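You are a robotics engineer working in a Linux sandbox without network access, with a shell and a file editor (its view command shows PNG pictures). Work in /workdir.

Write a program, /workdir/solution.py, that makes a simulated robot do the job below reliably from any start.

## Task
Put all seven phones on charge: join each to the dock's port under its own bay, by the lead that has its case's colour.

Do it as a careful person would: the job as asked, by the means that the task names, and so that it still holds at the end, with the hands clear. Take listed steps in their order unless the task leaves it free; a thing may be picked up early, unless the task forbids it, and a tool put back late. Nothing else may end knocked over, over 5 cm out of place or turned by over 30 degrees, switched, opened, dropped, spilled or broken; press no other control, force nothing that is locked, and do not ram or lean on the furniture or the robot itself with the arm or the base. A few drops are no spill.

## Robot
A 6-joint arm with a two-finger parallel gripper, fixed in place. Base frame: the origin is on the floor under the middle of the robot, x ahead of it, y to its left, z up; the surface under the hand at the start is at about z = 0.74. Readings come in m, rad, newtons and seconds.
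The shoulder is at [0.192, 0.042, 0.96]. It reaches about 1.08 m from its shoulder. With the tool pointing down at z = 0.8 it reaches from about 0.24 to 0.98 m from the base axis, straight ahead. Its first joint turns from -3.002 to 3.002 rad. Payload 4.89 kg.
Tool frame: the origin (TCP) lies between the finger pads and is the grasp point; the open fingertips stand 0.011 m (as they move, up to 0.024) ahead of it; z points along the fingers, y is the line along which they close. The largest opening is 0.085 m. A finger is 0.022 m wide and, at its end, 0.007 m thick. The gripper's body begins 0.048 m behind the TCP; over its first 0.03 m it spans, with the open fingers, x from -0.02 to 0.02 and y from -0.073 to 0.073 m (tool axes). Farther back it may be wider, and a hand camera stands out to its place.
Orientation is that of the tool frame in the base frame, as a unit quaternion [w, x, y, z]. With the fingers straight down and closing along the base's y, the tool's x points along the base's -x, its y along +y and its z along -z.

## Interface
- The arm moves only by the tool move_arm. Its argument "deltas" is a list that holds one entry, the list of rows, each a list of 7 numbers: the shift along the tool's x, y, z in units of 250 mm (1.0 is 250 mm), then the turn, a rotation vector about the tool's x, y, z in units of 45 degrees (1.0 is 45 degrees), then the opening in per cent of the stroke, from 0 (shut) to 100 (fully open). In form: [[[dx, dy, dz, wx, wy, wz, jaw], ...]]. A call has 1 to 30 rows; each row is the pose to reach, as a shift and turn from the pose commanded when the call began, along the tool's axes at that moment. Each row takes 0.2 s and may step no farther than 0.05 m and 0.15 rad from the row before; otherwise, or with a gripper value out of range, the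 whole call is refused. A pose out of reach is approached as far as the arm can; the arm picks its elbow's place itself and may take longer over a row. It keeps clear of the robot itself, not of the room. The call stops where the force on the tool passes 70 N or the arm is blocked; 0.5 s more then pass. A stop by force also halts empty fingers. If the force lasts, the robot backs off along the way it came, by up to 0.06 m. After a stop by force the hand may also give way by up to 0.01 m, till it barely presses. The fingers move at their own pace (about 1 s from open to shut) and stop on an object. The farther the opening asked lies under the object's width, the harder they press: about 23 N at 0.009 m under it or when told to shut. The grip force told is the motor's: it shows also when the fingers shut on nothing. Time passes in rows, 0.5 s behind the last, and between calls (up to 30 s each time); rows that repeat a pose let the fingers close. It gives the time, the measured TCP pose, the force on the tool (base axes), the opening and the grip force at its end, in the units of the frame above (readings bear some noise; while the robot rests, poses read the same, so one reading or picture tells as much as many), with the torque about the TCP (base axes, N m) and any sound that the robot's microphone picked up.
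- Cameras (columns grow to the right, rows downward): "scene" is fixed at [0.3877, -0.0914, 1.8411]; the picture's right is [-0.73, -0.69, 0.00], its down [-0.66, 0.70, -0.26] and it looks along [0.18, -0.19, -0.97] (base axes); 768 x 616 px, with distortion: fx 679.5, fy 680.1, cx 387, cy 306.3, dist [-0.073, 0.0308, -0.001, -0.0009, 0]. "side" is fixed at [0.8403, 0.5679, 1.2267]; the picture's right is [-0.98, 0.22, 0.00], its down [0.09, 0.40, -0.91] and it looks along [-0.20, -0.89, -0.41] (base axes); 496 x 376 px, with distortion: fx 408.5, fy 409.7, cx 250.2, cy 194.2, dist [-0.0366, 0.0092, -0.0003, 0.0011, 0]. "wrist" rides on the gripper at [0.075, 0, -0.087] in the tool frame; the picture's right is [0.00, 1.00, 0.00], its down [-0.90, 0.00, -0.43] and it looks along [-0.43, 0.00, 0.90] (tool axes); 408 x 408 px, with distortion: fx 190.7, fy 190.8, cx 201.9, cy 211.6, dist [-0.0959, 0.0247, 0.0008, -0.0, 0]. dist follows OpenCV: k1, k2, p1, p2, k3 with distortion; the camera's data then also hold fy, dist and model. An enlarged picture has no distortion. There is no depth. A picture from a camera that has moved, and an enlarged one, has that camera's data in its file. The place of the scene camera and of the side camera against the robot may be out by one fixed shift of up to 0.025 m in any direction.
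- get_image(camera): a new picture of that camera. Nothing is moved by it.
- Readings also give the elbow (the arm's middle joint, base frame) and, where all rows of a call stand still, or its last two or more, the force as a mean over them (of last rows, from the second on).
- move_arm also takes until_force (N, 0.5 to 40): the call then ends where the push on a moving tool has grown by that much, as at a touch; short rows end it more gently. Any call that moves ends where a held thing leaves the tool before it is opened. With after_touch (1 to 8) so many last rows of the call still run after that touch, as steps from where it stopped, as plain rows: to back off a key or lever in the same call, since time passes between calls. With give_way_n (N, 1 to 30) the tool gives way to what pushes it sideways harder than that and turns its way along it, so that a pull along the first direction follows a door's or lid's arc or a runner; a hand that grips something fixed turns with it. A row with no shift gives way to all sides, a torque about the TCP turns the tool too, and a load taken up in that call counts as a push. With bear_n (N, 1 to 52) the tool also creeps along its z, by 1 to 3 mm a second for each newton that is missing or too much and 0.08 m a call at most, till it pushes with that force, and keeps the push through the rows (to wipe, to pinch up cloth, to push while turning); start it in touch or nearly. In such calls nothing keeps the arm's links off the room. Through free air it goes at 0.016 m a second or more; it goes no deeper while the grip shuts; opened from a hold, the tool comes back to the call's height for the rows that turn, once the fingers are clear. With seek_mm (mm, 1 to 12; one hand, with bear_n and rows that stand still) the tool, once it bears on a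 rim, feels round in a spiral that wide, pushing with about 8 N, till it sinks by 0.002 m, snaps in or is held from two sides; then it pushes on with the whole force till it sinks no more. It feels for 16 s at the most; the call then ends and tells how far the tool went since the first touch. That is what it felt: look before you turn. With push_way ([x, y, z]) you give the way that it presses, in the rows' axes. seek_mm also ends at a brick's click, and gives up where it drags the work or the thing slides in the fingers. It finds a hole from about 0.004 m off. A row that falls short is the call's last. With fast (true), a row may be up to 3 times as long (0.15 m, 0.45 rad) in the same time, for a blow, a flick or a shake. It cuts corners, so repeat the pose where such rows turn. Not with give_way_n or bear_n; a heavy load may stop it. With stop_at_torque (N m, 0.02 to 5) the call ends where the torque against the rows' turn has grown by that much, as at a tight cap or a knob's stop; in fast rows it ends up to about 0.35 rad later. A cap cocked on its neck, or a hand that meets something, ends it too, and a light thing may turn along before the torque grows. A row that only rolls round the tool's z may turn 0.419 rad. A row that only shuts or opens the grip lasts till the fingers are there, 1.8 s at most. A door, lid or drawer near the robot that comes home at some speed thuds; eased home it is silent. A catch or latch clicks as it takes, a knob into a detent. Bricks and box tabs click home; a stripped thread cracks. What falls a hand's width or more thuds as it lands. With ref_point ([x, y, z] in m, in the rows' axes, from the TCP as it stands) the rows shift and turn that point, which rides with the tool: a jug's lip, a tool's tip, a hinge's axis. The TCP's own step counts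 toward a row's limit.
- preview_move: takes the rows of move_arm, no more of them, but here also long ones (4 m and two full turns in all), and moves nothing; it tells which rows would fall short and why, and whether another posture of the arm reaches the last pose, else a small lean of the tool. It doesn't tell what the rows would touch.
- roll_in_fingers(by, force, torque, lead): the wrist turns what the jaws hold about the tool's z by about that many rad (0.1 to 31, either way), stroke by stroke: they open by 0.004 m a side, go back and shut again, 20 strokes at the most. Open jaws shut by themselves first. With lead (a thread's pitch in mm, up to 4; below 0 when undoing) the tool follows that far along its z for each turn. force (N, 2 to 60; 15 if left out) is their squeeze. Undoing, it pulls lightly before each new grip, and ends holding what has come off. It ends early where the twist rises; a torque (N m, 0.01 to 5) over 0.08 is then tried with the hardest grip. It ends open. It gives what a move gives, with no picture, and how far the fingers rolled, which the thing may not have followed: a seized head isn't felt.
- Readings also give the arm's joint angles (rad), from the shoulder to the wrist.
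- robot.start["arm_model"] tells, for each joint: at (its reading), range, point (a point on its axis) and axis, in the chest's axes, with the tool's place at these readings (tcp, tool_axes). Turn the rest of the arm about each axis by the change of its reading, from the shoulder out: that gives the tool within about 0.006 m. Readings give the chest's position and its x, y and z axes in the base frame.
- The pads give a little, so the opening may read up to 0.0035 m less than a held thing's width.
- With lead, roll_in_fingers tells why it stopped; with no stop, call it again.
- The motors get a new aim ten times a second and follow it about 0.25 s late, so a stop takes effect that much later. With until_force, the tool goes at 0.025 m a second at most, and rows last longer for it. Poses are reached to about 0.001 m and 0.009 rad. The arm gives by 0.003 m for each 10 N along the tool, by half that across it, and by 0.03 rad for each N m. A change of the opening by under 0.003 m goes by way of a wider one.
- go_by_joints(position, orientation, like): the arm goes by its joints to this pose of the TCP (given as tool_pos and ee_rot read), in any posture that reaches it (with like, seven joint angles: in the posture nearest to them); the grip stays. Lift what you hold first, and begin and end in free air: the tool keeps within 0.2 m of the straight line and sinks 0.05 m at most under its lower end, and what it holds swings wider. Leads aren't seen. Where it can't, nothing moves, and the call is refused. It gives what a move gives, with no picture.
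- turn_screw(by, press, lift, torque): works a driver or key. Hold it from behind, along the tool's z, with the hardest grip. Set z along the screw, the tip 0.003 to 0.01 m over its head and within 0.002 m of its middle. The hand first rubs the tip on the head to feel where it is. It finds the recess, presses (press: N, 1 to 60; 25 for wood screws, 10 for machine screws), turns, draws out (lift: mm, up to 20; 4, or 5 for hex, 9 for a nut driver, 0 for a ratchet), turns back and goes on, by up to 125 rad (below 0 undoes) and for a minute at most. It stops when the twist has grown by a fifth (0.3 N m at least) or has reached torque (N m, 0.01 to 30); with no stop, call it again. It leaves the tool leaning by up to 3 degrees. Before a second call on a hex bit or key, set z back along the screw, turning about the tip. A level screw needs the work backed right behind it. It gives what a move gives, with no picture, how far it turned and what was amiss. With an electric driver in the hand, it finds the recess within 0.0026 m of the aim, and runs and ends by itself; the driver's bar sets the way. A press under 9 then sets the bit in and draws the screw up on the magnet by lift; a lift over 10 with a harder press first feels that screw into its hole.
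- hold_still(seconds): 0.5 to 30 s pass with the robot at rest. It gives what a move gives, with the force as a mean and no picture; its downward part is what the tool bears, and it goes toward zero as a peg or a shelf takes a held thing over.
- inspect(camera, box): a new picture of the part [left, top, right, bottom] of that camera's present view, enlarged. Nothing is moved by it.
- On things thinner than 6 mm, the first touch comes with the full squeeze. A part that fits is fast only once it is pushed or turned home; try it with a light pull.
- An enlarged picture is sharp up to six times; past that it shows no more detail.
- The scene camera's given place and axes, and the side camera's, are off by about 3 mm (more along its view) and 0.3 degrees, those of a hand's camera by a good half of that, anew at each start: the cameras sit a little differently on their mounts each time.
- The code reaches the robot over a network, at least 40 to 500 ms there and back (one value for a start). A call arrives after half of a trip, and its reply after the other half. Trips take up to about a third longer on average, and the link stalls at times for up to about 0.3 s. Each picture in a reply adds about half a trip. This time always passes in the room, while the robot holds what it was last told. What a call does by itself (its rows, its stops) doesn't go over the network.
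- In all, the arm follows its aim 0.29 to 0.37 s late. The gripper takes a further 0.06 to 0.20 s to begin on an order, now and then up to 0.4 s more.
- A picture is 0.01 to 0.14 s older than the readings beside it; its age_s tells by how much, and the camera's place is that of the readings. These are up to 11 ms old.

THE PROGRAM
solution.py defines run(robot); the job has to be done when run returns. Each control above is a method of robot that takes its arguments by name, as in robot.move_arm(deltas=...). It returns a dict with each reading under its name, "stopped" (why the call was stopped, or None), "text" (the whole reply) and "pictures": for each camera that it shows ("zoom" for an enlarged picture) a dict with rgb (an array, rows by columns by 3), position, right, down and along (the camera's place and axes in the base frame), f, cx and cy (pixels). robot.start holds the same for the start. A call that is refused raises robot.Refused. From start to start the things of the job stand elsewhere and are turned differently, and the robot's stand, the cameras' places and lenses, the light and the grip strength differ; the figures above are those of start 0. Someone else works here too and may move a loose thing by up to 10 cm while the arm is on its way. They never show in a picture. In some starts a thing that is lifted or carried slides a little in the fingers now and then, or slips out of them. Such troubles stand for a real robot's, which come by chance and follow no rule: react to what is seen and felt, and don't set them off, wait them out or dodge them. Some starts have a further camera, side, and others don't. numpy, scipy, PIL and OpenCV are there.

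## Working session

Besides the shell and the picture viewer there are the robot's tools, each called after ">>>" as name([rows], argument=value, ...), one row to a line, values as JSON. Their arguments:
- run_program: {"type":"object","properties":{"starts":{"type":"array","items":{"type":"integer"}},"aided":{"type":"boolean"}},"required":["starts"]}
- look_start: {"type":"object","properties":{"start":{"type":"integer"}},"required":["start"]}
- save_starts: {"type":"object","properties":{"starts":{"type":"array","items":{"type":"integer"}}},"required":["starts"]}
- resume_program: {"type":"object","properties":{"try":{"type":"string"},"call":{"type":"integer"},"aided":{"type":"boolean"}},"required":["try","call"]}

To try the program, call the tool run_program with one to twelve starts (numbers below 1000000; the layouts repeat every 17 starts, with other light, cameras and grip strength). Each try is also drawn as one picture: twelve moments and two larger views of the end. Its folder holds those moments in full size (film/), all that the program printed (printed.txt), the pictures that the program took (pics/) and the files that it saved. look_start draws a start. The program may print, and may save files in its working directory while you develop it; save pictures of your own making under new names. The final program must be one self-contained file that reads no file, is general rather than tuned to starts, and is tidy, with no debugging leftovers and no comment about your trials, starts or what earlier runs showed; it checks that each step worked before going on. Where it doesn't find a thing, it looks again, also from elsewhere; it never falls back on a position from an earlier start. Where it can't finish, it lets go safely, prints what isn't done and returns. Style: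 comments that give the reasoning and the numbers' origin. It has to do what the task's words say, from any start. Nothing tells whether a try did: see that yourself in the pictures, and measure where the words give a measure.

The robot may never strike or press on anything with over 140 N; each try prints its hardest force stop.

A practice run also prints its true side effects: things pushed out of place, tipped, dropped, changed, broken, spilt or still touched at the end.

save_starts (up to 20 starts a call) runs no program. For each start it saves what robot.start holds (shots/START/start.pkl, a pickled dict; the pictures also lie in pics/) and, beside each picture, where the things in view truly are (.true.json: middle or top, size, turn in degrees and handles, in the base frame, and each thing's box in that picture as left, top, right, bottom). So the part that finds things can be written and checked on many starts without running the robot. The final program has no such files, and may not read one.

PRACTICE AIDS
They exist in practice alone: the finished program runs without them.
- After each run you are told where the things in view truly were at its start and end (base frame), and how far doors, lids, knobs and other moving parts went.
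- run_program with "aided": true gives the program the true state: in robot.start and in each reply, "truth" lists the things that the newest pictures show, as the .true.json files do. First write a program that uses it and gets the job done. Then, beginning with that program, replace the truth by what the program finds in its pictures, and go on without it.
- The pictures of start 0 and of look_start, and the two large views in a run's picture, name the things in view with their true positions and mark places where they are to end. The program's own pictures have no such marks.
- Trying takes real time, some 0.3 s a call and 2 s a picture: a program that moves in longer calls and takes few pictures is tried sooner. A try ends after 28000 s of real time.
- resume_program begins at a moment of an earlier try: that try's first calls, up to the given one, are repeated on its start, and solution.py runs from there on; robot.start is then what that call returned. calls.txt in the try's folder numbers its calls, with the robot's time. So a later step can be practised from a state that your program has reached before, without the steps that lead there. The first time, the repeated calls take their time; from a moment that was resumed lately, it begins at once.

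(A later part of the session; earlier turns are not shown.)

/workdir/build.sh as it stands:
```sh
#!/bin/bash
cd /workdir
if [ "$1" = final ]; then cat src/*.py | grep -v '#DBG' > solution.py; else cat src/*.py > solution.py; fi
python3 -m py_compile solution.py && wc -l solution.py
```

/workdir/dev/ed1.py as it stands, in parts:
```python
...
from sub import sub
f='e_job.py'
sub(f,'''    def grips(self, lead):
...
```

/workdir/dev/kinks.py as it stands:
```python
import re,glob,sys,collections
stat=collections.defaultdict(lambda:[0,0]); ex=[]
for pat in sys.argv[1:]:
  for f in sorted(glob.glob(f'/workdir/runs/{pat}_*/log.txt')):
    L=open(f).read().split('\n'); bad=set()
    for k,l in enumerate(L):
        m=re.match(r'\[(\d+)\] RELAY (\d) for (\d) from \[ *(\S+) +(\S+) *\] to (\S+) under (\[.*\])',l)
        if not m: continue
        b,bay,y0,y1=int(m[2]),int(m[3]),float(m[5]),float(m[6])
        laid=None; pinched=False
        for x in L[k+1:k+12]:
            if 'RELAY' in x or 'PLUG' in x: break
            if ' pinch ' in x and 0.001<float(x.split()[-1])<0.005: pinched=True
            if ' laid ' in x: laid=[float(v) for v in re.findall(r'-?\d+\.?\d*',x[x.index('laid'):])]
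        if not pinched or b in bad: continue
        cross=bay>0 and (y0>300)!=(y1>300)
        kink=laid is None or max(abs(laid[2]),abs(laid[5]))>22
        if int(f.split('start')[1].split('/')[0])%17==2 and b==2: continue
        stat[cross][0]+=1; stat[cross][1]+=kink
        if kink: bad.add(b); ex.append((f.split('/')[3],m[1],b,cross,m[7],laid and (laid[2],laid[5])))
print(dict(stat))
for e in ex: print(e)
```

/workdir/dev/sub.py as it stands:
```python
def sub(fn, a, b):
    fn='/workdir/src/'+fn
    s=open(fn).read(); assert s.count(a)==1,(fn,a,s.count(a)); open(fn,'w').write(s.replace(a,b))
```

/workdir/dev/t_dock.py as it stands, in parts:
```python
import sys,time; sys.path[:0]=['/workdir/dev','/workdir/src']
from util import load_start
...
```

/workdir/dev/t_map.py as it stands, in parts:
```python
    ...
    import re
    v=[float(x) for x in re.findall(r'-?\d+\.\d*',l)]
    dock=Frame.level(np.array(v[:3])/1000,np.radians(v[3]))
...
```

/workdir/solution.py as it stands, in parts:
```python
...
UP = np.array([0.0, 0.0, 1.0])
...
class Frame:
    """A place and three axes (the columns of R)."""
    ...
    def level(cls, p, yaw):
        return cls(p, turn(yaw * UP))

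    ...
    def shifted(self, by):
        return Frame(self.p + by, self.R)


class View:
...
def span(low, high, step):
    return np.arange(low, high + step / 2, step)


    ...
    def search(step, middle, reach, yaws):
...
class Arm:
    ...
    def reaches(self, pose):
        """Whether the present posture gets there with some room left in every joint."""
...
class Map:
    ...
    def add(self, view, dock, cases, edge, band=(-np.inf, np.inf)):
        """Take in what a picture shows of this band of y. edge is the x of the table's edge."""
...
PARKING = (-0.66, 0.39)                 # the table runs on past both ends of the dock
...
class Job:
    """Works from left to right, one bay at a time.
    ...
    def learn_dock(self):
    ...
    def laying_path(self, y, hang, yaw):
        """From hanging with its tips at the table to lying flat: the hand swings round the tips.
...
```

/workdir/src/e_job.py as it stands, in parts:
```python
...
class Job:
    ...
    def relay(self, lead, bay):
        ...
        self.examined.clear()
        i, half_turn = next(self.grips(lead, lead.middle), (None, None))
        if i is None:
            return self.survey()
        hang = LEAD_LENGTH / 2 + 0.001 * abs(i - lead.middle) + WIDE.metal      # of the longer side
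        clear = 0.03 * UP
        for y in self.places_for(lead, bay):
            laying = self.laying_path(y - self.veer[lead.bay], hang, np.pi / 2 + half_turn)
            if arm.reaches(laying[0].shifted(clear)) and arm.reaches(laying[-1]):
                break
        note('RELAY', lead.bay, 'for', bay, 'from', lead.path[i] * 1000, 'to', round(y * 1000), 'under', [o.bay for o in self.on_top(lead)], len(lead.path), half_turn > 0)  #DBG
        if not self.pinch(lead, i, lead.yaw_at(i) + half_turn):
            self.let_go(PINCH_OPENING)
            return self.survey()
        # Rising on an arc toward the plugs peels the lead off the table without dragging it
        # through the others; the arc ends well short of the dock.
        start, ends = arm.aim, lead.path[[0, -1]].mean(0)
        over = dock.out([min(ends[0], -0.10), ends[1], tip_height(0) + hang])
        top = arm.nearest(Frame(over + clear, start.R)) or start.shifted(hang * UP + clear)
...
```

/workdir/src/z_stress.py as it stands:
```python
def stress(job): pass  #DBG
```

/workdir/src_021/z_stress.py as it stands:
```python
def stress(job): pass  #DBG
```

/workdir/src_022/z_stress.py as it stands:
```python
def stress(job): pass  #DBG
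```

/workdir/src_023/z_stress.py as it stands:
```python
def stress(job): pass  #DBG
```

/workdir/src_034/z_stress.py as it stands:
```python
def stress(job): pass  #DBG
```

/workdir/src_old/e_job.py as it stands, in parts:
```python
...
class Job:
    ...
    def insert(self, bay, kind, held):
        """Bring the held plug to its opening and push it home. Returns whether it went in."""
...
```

>>> run_program(starts=[275,284,285,286,287,288,289,290,291,292,293,294])

```text
start 275: the program ran to its end; ended at 926 s after 353 calls; force stops 0; side effects: none; picture: runs/036_start275/film.png
truly, at the start (base frame, m): green charging lead middle [0.487, -0.12, 0.742]; green wide plug middle [0.535, -0.215, 0.744], turned -144.0 degrees; green small plug middle [0.558, -0.187, 0.743], turned -147.0 degrees; orange charging lead middle [0.693, -0.014, 0.742]; orange wide plug middle [0.748, -0.102, 0.744], turned -136.0 degrees; orange small plug middle [0.779, -0.071, 0.743], turned -136.0 degrees; purple charging lead middle [0.577, -0.128, 0.742]; purple wide plug middle [0.628, -0.219, 0.744], turned -139.0 degrees; purple small plug middle [0.661, -0.189, 0.743], turned -139.0 degrees; white charging lead middle [0.366, -0.266, 0.742]; white wide plug middle [0.408, -0.361, 0.744], turned -144.0 degrees; white small plug middle [0.443, -0.335, 0.743], turned -144.0 degrees; red charging lead middle [0.458, -0.196, 0.742]; red wide plug middle [0.496, -0.291, 0.744], turned -148.0 degrees; red small plug middle [0.515, -0.279, 0.743], turned -154.0 degrees; blue charging lead middle [0.197, -0.514, 0.742]
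truly, at the end (base frame, m): green charging lead middle [0.665, -0.095, 0.764]; green wide plug middle [0.721, -0.178, 0.764], turned -135.0 degrees; green small plug middle [0.741, -0.155, 0.799], turned -135.0 degrees; orange charging lead middle [0.603, -0.157, 0.765]; orange wide plug middle [0.659, -0.24, 0.764], turned -135.0 degrees; orange small plug middle [0.679, -0.217, 0.799], turned -135.0 degrees; purple charging lead middle [0.541, -0.219, 0.764]; purple wide plug middle [0.596, -0.302, 0.764], turned -135.0 degrees; purple small plug middle [0.616, -0.28, 0.799], turned -135.0 degrees; white charging lead middle [0.478, -0.282, 0.764]; white wide plug middle [0.534, -0.364, 0.764], turned -135.0 degrees; white small plug middle [0.555, -0.342, 0.799], turned -135.0 degrees; red charging lead middle [0.415, -0.344, 0.764]; red wide plug middle [0.472, -0.427, 0.764], turned -135.0 degrees; red small plug middle [0.492, -0.405, 0.799], turned -135.0 degrees; blue charging lead middle [0.355, -0.405, 0.764]
All seven phones are connected.
1045 54 {'calls': 353}

start 284: the program ran to its end; ended at 1069 s after 355 calls; force stops 0; side effects: none; picture: runs/036_start284/film.png
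truly, at the start (base frame, m): green charging lead middle [0.484, -0.24, 0.742]; green wide plug middle [0.552, -0.318, 0.744], turned -126.0 degrees; green small plug middle [0.578, -0.282, 0.743], turned -126.0 degrees; orange charging lead middle [0.613, -0.135, 0.742]; orange wide plug middle [0.699, -0.192, 0.744], turned -111.0 degrees; orange small plug middle [0.715, -0.151, 0.743], turned -111.0 degrees; purple charging lead middle [0.605, -0.242, 0.742]; purple wide plug middle [0.686, -0.307, 0.744], turned -117.0 degrees; purple small plug middle [0.705, -0.268, 0.743], turned -117.0 degrees; white charging lead middle [0.351, -0.422, 0.742]; white wide plug middle [0.445, -0.464, 0.744], turned -102.0 degrees; white small plug middle [0.454, -0.421, 0.743], turned -102.0 degrees; red charging lead middle [0.444, -0.342, 0.742]; red wide plug middle [0.521, -0.412, 0.744], turned -120.0 degrees; red small plug middle [0.542, -0.373, 0.743], turned -120.0 degrees; blue charging lead middle [0.249, -0.568, 0.742]
truly, at the end (base frame, m): green charging lead middle [0.7, -0.201, 0.764]; green wide plug middle [0.756, -0.283, 0.764], turned -135.0 degrees; green small plug middle [0.777, -0.261, 0.799], turned -135.0 degrees; orange charging lead middle [0.638, -0.263, 0.765]; orange wide plug middle [0.694, -0.346, 0.764], turned -135.0 degrees; orange small plug middle [0.714, -0.324, 0.799], turned -135.0 degrees; purple charging lead middle [0.576, -0.325, 0.764]; purple wide plug middle [0.632, -0.408, 0.764], turned -135.0 degrees; purple small plug middle [0.652, -0.386, 0.799], turned -135.0 degrees; white charging lead middle [0.514, -0.387, 0.764]; white wide plug middle [0.57, -0.47, 0.764], turned -135.0 degrees; white small plug middle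 [0.59, -0.448, 0.799], turned -135.0 degrees; red charging lead middle [0.451, -0.45, 0.764]; red wide plug middle [0.507, -0.533, 0.764], turned -135.0 degrees; red small plug middle [0.527, -0.51, 0.799], turned -135.0 degrees; blue charging lead middle [0.39, -0.511, 0.765]
All seven phones are connected.
1123 57 {'calls': 355}

start 285: the program ran to its end; ended at 929 s after 351 calls; force stops 0; side effects: none; picture: runs/036_start285/film.png
truly, at the start (base frame, m): green charging lead middle [0.676, -0.219, 0.742]; green wide plug middle [0.745, -0.295, 0.744], turned -125.0 degrees; green small plug middle [0.77, -0.259, 0.743], turned -125.0 degrees; orange charging lead middle [0.887, -0.019, 0.742]; orange wide plug middle [0.909, -0.12, 0.744], turned -155.0 degrees; orange small plug middle [0.949, -0.102, 0.743], turned -155.0 degrees; purple charging lead middle [0.709, -0.093, 0.742]; purple wide plug middle [0.754, -0.186, 0.744], turned -142.0 degrees; purple small plug middle [0.788, -0.159, 0.743], turned -142.0 degrees; white charging lead middle [0.516, -0.304, 0.742]; white wide plug middle [0.571, -0.392, 0.744], turned -136.0 degrees; white small plug middle [0.602, -0.361, 0.743], turned -136.0 degrees; red charging lead middle [0.61, -0.307, 0.742]; red wide plug middle [0.681, -0.381, 0.744], turned -124.0 degrees; red small plug middle [0.706, -0.345, 0.743], turned -124.0 degrees; blue charging lead middle [0.411, -0.501, 0.742]
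truly, at the end (base frame, m): green charging lead middle [0.841, -0.13, 0.765]; green wide plug middle [0.898, -0.213, 0.764], turned -135.0 degrees; green small plug middle [0.918, -0.19, 0.799], turned -135.0 degrees; orange charging lead middle [0.78, -0.192, 0.764]; orange wide plug middle [0.836, -0.275, 0.764], turned -135.0 degrees; orange small plug middle [0.856, -0.253, 0.799], turned -135.0 degrees; purple charging lead middle [0.718, -0.253, 0.765]; purple wide plug middle [0.773, -0.337, 0.764], turned -135.0 degrees; purple small plug middle [0.794, -0.315, 0.799], turned -135.0 degrees; white charging lead middle [0.655, -0.317, 0.764]; white wide plug middle [0.711, -0.4, 0.764], turned -135.0 degrees; white small plug middle [0.731, -0.377, 0.799], turned -135.0 degrees; red charging lead middle [0.593, -0.379, 0.764]; red wide plug middle [0.649, -0.462, 0.764], turned -135.0 degrees; red small plug middle [0.669, -0.44, 0.799], turned -135.0 degrees; blue charging lead middle [0.532, -0.44, 0.764]
All seven phones are connected.
1089 58 {'calls': 351}

start 286: the program ran to its end; ended at 1018 s after 368 calls; force stops 0; side effects: none; picture: runs/036_start286/film.png
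truly, at the start (base frame, m): green charging lead middle [0.639, -0.155, 0.742]; green wide plug middle [0.687, -0.246, 0.744], turned -140.0 degrees; green small plug middle [0.721, -0.217, 0.743], turned -140.0 degrees; orange charging lead middle [0.708, 0.006, 0.742]; orange wide plug middle [0.773, -0.075, 0.744], turned -129.0 degrees; orange small plug middle [0.8, -0.041, 0.743], turned -129.0 degrees; purple charging lead middle [0.528, -0.105, 0.74]; purple wide plug middle [0.603, -0.181, 0.744], turned -125.0 degrees; purple small plug middle [0.619, -0.142, 0.744], turned -128.0 degrees; white charging lead middle [0.532, -0.301, 0.743]; white wide plug middle [0.582, -0.392, 0.744], turned -142.0 degrees; white small plug middle [0.613, -0.363, 0.744], turned -140.0 degrees; red charging lead middle [0.569, -0.273, 0.743]; red wide plug middle [0.648, -0.338, 0.744], turned -118.0 degrees; red small plug middle [0.67, -0.3, 0.743], turned -118.0 degrees; blue charging lead middle [0.365, -0.284, 0.742]
truly, at the end (base frame, m): green charging lead middle [0.807, -0.094, 0.765]; green wide plug middle [0.863, -0.177, 0.764], turned -135.0 degrees; green small plug middle [0.883, -0.155, 0.799], turned -135.0 degrees; orange charging lead middle [0.745, -0.156, 0.765]; orange wide plug middle [0.8, -0.24, 0.764], turned -135.0 degrees; orange small plug middle [0.821, -0.217, 0.799], turned -135.0 degrees; purple charging lead middle [0.686, -0.216, 0.765]; purple wide plug middle [0.738, -0.302, 0.764], turned -135.0 degrees; purple small plug middle [0.758, -0.279, 0.799], turned -135.0 degrees; white charging lead middle [0.62, -0.281, 0.764]; white wide plug middle [0.676, -0.364, 0.764], turned -135.0 degrees; white small plug middle [0.696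, -0.342, 0.799], turned -135.0 degrees; red charging lead middle [0.559, -0.342, 0.765]; red wide plug middle [0.614, -0.427, 0.764], turned -135.0 degrees; red small plug middle [0.634, -0.404, 0.799], turned -135.0 degrees; blue charging lead middle [0.495, -0.405, 0.764]
All seven phones are connected.
1141 62 {'calls': 368}

start 287: the program ran to its end; ended at 975 s after 350 calls; force stops 0; side effects: none; picture: runs/036_start287/film.png
truly, at the start (base frame, m): green charging lead middle [0.677, -0.175, 0.742]; green wide plug middle [0.682, -0.278, 0.744], turned -164.0 degrees; green small plug middle [0.725, -0.266, 0.743], turned -164.0 degrees; orange charging lead middle [0.812, -0.098, 0.742]; orange wide plug middle [0.863, -0.187, 0.744], turned -138.0 degrees; orange small plug middle [0.896, -0.158, 0.743], turned -138.0 degrees; purple charging lead middle [0.716, -0.113, 0.742]; purple wide plug middle [0.753, -0.21, 0.744], turned -147.0 degrees; purple small plug middle [0.79, -0.186, 0.743], turned -147.0 degrees; white charging lead middle [0.505, -0.355, 0.742]; white wide plug middle [0.566, -0.438, 0.744], turned -131.0 degrees; white small plug middle [0.595, -0.405, 0.743], turned -131.0 degrees; red charging lead middle [0.562, -0.25, 0.742]; red wide plug middle [0.6, -0.346, 0.744], turned -146.0 degrees; red small plug middle [0.636, -0.322, 0.743], turned -146.0 degrees; blue charging lead middle [0.41, -0.493, 0.742]
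truly, at the end (base frame, m): green charging lead middle [0.806, -0.165, 0.764]; green wide plug middle [0.863, -0.248, 0.764], turned -135.0 degrees; green small plug middle [0.883, -0.225, 0.799], turned -135.0 degrees; orange charging lead middle [0.745, -0.227, 0.764]; orange wide plug middle [0.8, -0.31, 0.764], turned -135.0 degrees; orange small plug middle [0.821, -0.288, 0.799], turned -135.0 degrees; purple charging lead middle [0.683, -0.289, 0.765]; purple wide plug middle [0.738, -0.373, 0.764], turned -135.0 degrees; purple small plug middle [0.758, -0.35, 0.799], turned -135.0 degrees; white charging lead middle [0.62, -0.352, 0.764]; white wide plug middle [0.676, -0.435, 0.764], turned -135.0 degrees; white small plug middle [0.696, -0.412, 0.799], turned -135.0 degrees; red charging lead middle [0.558, -0.414, 0.764]; red wide plug middle [0.614, -0.497, 0.764], turned -135.0 degrees; red small plug middle [0.634, -0.475, 0.799], turned -135.0 degrees; blue charging lead middle [0.496, -0.476, 0.764]
All seven phones are connected.
1105 58 {'calls': 350}

start 288: the program ran to its end; ended at 971 s after 362 calls; force stops 0; side effects: none; picture: runs/036_start288/film.png
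truly, at the start (base frame, m): green charging lead middle [0.563, -0.164, 0.742]; green wide plug middle [0.579, -0.262, 0.744], turned -167.0 degrees; green small plug middle [0.621, -0.252, 0.743], turned -167.0 degrees; orange charging lead middle [0.649, -0.034, 0.742]; orange wide plug middle [0.71, -0.118, 0.744], turned -132.0 degrees; orange small plug middle [0.739, -0.085, 0.743], turned -132.0 degrees; purple charging lead middle [0.581, -0.088, 0.742]; purple wide plug middle [0.612, -0.187, 0.744], turned -150.0 degrees; purple small plug middle [0.65, -0.165, 0.743], turned -150.0 degrees; white charging lead middle [0.413, -0.325, 0.743]; white wide plug middle [0.46, -0.418, 0.744], turned -141.0 degrees; white small plug middle [0.493, -0.388, 0.743], turned -143.0 degrees; red charging lead middle [0.404, -0.266, 0.743]; red wide plug middle [0.484, -0.33, 0.744], turned -116.0 degrees; red small plug middle [0.504, -0.293, 0.743], turned -117.0 degrees; blue charging lead middle [0.3, -0.48, 0.742]
truly, at the end (base frame, m): green charging lead middle [0.69, -0.142, 0.764]; green wide plug middle [0.756, -0.213, 0.764], turned -135.0 degrees; green small plug middle [0.776, -0.191, 0.799], turned -135.0 degrees; orange charging lead middle [0.638, -0.192, 0.765]; orange wide plug middle [0.694, -0.275, 0.764], turned -135.0 degrees; orange small plug middle [0.714, -0.253, 0.799], turned -135.0 degrees; purple charging lead middle [0.576, -0.254, 0.764]; purple wide plug middle [0.632, -0.338, 0.764], turned -135.0 degrees; purple small plug middle [0.652, -0.315, 0.799], turned -135.0 degrees; white charging lead middle [0.515, -0.316, 0.764]; white wide plug middle [0.57, -0.4, 0.764], turned -135.0 degrees; white small plug middle [0.59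, -0.377, 0.799], turned -135.0 degrees; red charging lead middle [0.45, -0.38, 0.765]; red wide plug middle [0.507, -0.462, 0.764], turned -135.0 degrees; red small plug middle [0.528, -0.439, 0.799], turned -135.0 degrees; blue charging lead middle [0.39, -0.441, 0.765]
All seven phones are connected.
1087 57 {'calls': 362}

start 289: the program ran to its end; ended at 961 s after 370 calls; force stops 0; side effects: none; picture: runs/036_start289/film.png
truly, at the start (base frame, m): green charging lead middle [0.671, -0.099, 0.742]; green wide plug middle [0.675, -0.202, 0.744], turned -166.0 degrees; green small plug middle [0.717, -0.191, 0.743], turned -166.0 degrees; orange charging lead middle [0.709, 0.063, 0.743]; orange wide plug middle [0.736, -0.037, 0.744], turned -152.0 degrees; orange small plug middle [0.776, -0.017, 0.743], turned -152.0 degrees; purple charging lead middle [0.73, -0.04, 0.742]; purple wide plug middle [0.79, -0.124, 0.744], turned -132.0 degrees; purple small plug middle [0.82, -0.092, 0.743], turned -132.0 degrees; white charging lead middle [0.467, -0.225, 0.743]; white wide plug middle [0.498, -0.324, 0.744], turned -150.0 degrees; white small plug middle [0.536, -0.301, 0.743], turned -150.0 degrees; red charging lead middle [0.502, -0.169, 0.743]; red wide plug middle [0.587, -0.228, 0.744], turned -113.0 degrees; red small plug middle [0.604, -0.187, 0.743], turned -113.0 degrees; blue charging lead middle [0.331, -0.397, 0.744]
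truly, at the end (base frame, m): green charging lead middle [0.771, -0.059, 0.765]; green wide plug middle [0.827, -0.142, 0.764], turned -135.0 degrees; green small plug middle [0.847, -0.12, 0.799], turned -135.0 degrees; orange charging lead middle [0.709, -0.121, 0.765]; orange wide plug middle [0.765, -0.204, 0.764], turned -135.0 degrees; orange small plug middle [0.785, -0.182, 0.799], turned -135.0 degrees; purple charging lead middle [0.647, -0.183, 0.764]; purple wide plug middle [0.703, -0.267, 0.764], turned -135.0 degrees; purple small plug middle [0.723, -0.244, 0.799], turned -135.0 degrees; white charging lead middle [0.584, -0.246, 0.765]; white wide plug middle [0.641, -0.329, 0.764], turned -135.0 degrees; white small plug middle [0.661, -0.306, 0.799], turned -135.0 degrees; red charging lead middle [0.521, -0.309, 0.765]; red wide plug middle [0.578, -0.391, 0.764], turned -135.0 degrees; red small plug middle [0.598, -0.369, 0.799], turned -135.0 degrees; blue charging lead middle [0.461, -0.369, 0.765]
All seven phones are connected.
1131 58 {'calls': 370}

start 290: the program ran to its end; ended at 1104 s after 384 calls; force stops 0; side effects: none; picture: runs/036_start290/film.png
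truly, at the start (base frame, m): green charging lead middle [0.498, -0.152, 0.742]; green wide plug middle [0.556, -0.237, 0.744], turned -133.0 degrees; green small plug middle [0.586, -0.205, 0.743], turned -133.0 degrees; orange charging lead middle [0.595, -0.017, 0.743]; orange wide plug middle [0.685, -0.068, 0.744], turned -107.0 degrees; orange small plug middle [0.699, -0.025, 0.743], turned -107.0 degrees; purple charging lead middle [0.593, -0.06, 0.743]; purple wide plug middle [0.615, -0.16, 0.744], turned -154.0 degrees; purple small plug middle [0.655, -0.142, 0.743], turned -154.0 degrees; white charging lead middle [0.338, -0.298, 0.742]; white wide plug middle [0.41, -0.373, 0.744], turned -124.0 degrees; white small plug middle [0.434, -0.336, 0.743], turned -124.0 degrees; red charging lead middle [0.434, -0.259, 0.742]; red wide plug middle [0.505, -0.334, 0.744], turned -124.0 degrees; red small plug middle [0.529, -0.298, 0.743], turned -124.0 degrees; blue charging lead middle [0.207, -0.428, 0.742]
truly, at the end (base frame, m): green charging lead middle [0.665, -0.095, 0.764]; green wide plug middle [0.721, -0.178, 0.764], turned -135.0 degrees; green small plug middle [0.741, -0.155, 0.799], turned -135.0 degrees; orange charging lead middle [0.603, -0.156, 0.765]; orange wide plug middle [0.659, -0.24, 0.764], turned -135.0 degrees; orange small plug middle [0.679, -0.218, 0.799], turned -135.0 degrees; purple charging lead middle [0.539, -0.221, 0.764]; purple wide plug middle [0.597, -0.302, 0.764], turned -135.0 degrees; purple small plug middle [0.617, -0.28, 0.799], turned -135.0 degrees; white charging lead middle [0.478, -0.282, 0.764]; white wide plug middle [0.534, -0.364, 0.764], turned -135.0 degrees; white small plug middle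 [0.554, -0.342, 0.799], turned -135.0 degrees; red charging lead middle [0.416, -0.344, 0.764]; red wide plug middle [0.472, -0.427, 0.764], turned -135.0 degrees; red small plug middle [0.492, -0.405, 0.799], turned -135.0 degrees; blue charging lead middle [0.354, -0.405, 0.765]
All seven phones are connected.
1152 58 {'calls': 384}

start 291: the program ran to its end; ended at 1010 s after 367 calls; force stops 0; side effects: none; picture: runs/036_start291/film.png
truly, at the start (base frame, m): green charging lead middle [0.611, -0.112, 0.742]; green wide plug middle [0.632, -0.213, 0.744], turned -156.0 degrees; green small plug middle [0.672, -0.195, 0.743], turned -156.0 degrees; orange charging lead middle [0.77, -0.076, 0.742]; orange wide plug middle [0.865, -0.117, 0.744], turned -101.0 degrees; orange small plug middle [0.873, -0.073, 0.743], turned -101.0 degrees; purple charging lead middle [0.679, -0.166, 0.742]; purple wide plug middle [0.71, -0.261, 0.744], turned -105.0 degrees; purple small plug middle [0.721, -0.218, 0.743], turned -105.0 degrees; white charging lead middle [0.473, -0.288, 0.742]; white wide plug middle [0.564, -0.337, 0.744], turned -106.0 degrees; white small plug middle [0.576, -0.295, 0.743], turned -106.0 degrees; red charging lead middle [0.604, -0.248, 0.742]; red wide plug middle [0.63, -0.348, 0.744], turned -153.0 degrees; red small plug middle [0.669, -0.328, 0.743], turned -153.0 degrees; blue charging lead middle [0.374, -0.623, 0.742]
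truly, at the end (base frame, m): green charging lead middle [0.807, -0.094, 0.764]; green wide plug middle [0.863, -0.177, 0.764], turned -135.0 degrees; green small plug middle [0.883, -0.155, 0.799], turned -135.0 degrees; orange charging lead middle [0.746, -0.155, 0.764]; orange wide plug middle [0.8, -0.24, 0.764], turned -135.0 degrees; orange small plug middle [0.82, -0.217, 0.799], turned -135.0 degrees; purple charging lead middle [0.752, -0.231, 0.775]; purple wide plug middle [0.738, -0.302, 0.765], turned -135.0 degrees; purple small plug middle [0.758, -0.28, 0.799], turned -135.0 degrees; white charging lead middle [0.619, -0.282, 0.765]; white wide plug middle [0.676, -0.364, 0.764], turned -135.0 degrees; white small plug middle [0.696, -0.342, 0.799], turned -135.0 degrees; red charging lead middle [0.557, -0.344, 0.764]; red wide plug middle [0.613, -0.427, 0.764], turned -135.0 degrees; red small plug middle [0.634, -0.404, 0.799], turned -135.0 degrees; blue charging lead middle [0.496, -0.405, 0.765]
All seven phones are connected.
1155 59 {'calls': 367}

start 292: the program ran to its end; ended at 895 s after 355 calls; force stops 0; side effects: none; picture: runs/036_start292/film.png
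truly, at the start (base frame, m): green charging lead middle [0.487, -0.12, 0.742]; green wide plug middle [0.535, -0.215, 0.744], turned -144.0 degrees; green small plug middle [0.558, -0.187, 0.743], turned -147.0 degrees; orange charging lead middle [0.693, -0.014, 0.742]; orange wide plug middle [0.748, -0.101, 0.744], turned -136.0 degrees; orange small plug middle [0.779, -0.07, 0.743], turned -136.0 degrees; purple charging lead middle [0.577, -0.128, 0.742]; purple wide plug middle [0.628, -0.218, 0.744], turned -139.0 degrees; purple small plug middle [0.661, -0.189, 0.743], turned -139.0 degrees; white charging lead middle [0.366, -0.266, 0.742]; white wide plug middle [0.408, -0.361, 0.744], turned -144.0 degrees; white small plug middle [0.443, -0.334, 0.743], turned -144.0 degrees; red charging lead middle [0.458, -0.196, 0.742]; red wide plug middle [0.496, -0.29, 0.744], turned -148.0 degrees; red small plug middle [0.516, -0.279, 0.743], turned -154.0 degrees; blue charging lead middle [0.198, -0.514, 0.742]
truly, at the end (base frame, m): green charging lead middle [0.665, -0.095, 0.765]; green wide plug middle [0.721, -0.178, 0.764], turned -135.0 degrees; green small plug middle [0.741, -0.155, 0.799], turned -135.0 degrees; orange charging lead middle [0.603, -0.156, 0.765]; orange wide plug middle [0.659, -0.24, 0.764], turned -135.0 degrees; orange small plug middle [0.678, -0.218, 0.799], turned -135.0 degrees; purple charging lead middle [0.541, -0.218, 0.764]; purple wide plug middle [0.596, -0.302, 0.764], turned -135.0 degrees; purple small plug middle [0.617, -0.28, 0.799], turned -135.0 degrees; white charging lead middle [0.478, -0.282, 0.765]; white wide plug middle [0.534, -0.364, 0.764], turned -135.0 degrees; white small plug middle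 [0.554, -0.342, 0.799], turned -135.0 degrees; red charging lead middle [0.416, -0.344, 0.764]; red wide plug middle [0.472, -0.427, 0.764], turned -135.0 degrees; red small plug middle [0.492, -0.404, 0.799], turned -135.0 degrees; blue charging lead middle [0.354, -0.405, 0.765]
All seven phones are connected.
1022 54 {'calls': 355}

start 293: the program ran to its end; ended at 1024 s after 360 calls; force stops 0; side effects: none; picture: runs/036_start293/film.png
truly, at the start (base frame, m): green charging lead middle [0.619, -0.219, 0.742]; green wide plug middle [0.675, -0.308, 0.744], turned -139.0 degrees; green small plug middle [0.704, -0.276, 0.743], turned -135.0 degrees; orange charging lead middle [0.731, -0.108, 0.742]; orange wide plug middle [0.821, -0.159, 0.744], turned -107.0 degrees; orange small plug middle [0.834, -0.116, 0.743], turned -107.0 degrees; purple charging lead middle [0.647, -0.204, 0.744]; purple wide plug middle [0.755, -0.242, 0.744], turned -103.0 degrees; purple small plug middle [0.739, -0.177, 0.743], turned -95.0 degrees; white charging lead middle [0.46, -0.338, 0.742]; white wide plug middle [0.533, -0.411, 0.744], turned -123.0 degrees; white small plug middle [0.557, -0.374, 0.743], turned -123.0 degrees; red charging lead middle [0.512, -0.231, 0.742]; red wide plug middle [0.591, -0.298, 0.744], turned -118.0 degrees; red small plug middle [0.611, -0.259, 0.743], turned -118.0 degrees; blue charging lead middle [0.338, -0.557, 0.742]
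truly, at the end (base frame, m): green charging lead middle [0.771, -0.13, 0.764]; green wide plug middle [0.827, -0.213, 0.764], turned -135.0 degrees; green small plug middle [0.847, -0.191, 0.799], turned -135.0 degrees; orange charging lead middle [0.709, -0.192, 0.765]; orange wide plug middle [0.765, -0.275, 0.764], turned -135.0 degrees; orange small plug middle [0.785, -0.253, 0.799], turned -135.0 degrees; purple charging lead middle [0.65, -0.252, 0.766]; purple wide plug middle [0.703, -0.337, 0.764], turned -135.0 degrees; purple small plug middle [0.723, -0.315, 0.799], turned -135.0 degrees; white charging lead middle [0.585, -0.317, 0.765]; white wide plug middle [0.64, -0.4, 0.764], turned -135.0 degrees; white small plug middle [0.66, -0.377, 0.799], turned -135.0 degrees; red charging lead middle [0.522, -0.379, 0.765]; red wide plug middle [0.578, -0.462, 0.764], turned -135.0 degrees; red small plug middle [0.598, -0.44, 0.799], turned -135.0 degrees; blue charging lead middle [0.46, -0.44, 0.764]
All seven phones are connected.
1132 57 {'calls': 360}

start 294: the program ran to its end; ended at 1022 s after 388 calls; force stops 0; side effects: none; picture: runs/036_start294/film.png
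truly, at the start (base frame, m): green charging lead middle [0.554, -0.104, 0.743]; green wide plug middle [0.565, -0.209, 0.744], turned -167.0 degrees; green small plug middle [0.592, -0.194, 0.744], turned -171.0 degrees; orange charging lead middle [0.811, -0.037, 0.742]; orange wide plug middle [0.88, -0.114, 0.744], turned -126.0 degrees; orange small plug middle [0.906, -0.078, 0.743], turned -126.0 degrees; purple charging lead middle [0.621, -0.139, 0.744]; purple wide plug middle [0.655, -0.236, 0.744], turned -151.0 degrees; purple small plug middle [0.693, -0.214, 0.743], turned -149.0 degrees; white charging lead middle [0.468, -0.295, 0.742]; white wide plug middle [0.497, -0.394, 0.744], turned -151.0 degrees; white small plug middle [0.536, -0.372, 0.743], turned -151.0 degrees; red charging lead middle [0.518, -0.213, 0.742]; red wide plug middle [0.578, -0.286, 0.744], turned -143.0 degrees; red small plug middle [0.613, -0.259, 0.743], turned -143.0 degrees; blue charging lead middle [0.317, -0.476, 0.742]
truly, at the end (base frame, m): green charging lead middle [0.736, -0.094, 0.764]; green wide plug middle [0.792, -0.177, 0.764], turned -135.0 degrees; green small plug middle [0.812, -0.155, 0.799], turned -135.0 degrees; orange charging lead middle [0.673, -0.157, 0.765]; orange wide plug middle [0.73, -0.24, 0.764], turned -135.0 degrees; orange small plug middle [0.75, -0.217, 0.799], turned -135.0 degrees; purple charging lead middle [0.606, -0.225, 0.765]; purple wide plug middle [0.667, -0.302, 0.764], turned -135.0 degrees; purple small plug middle [0.688, -0.279, 0.799], turned -135.0 degrees; white charging lead middle [0.55, -0.281, 0.762]; white wide plug middle [0.605, -0.364, 0.763], turned -135.0 degrees; white small plug middle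 [0.625, -0.342, 0.799], turned -135.0 degrees; red charging lead middle [0.471, -0.367, 0.765]; red wide plug middle [0.543, -0.426, 0.764], turned -135.0 degrees; red small plug middle [0.563, -0.404, 0.799], turned -135.0 degrees; blue charging lead middle [0.425, -0.405, 0.765]
All seven phones are connected.
1164 60 {'calls': 388}
```

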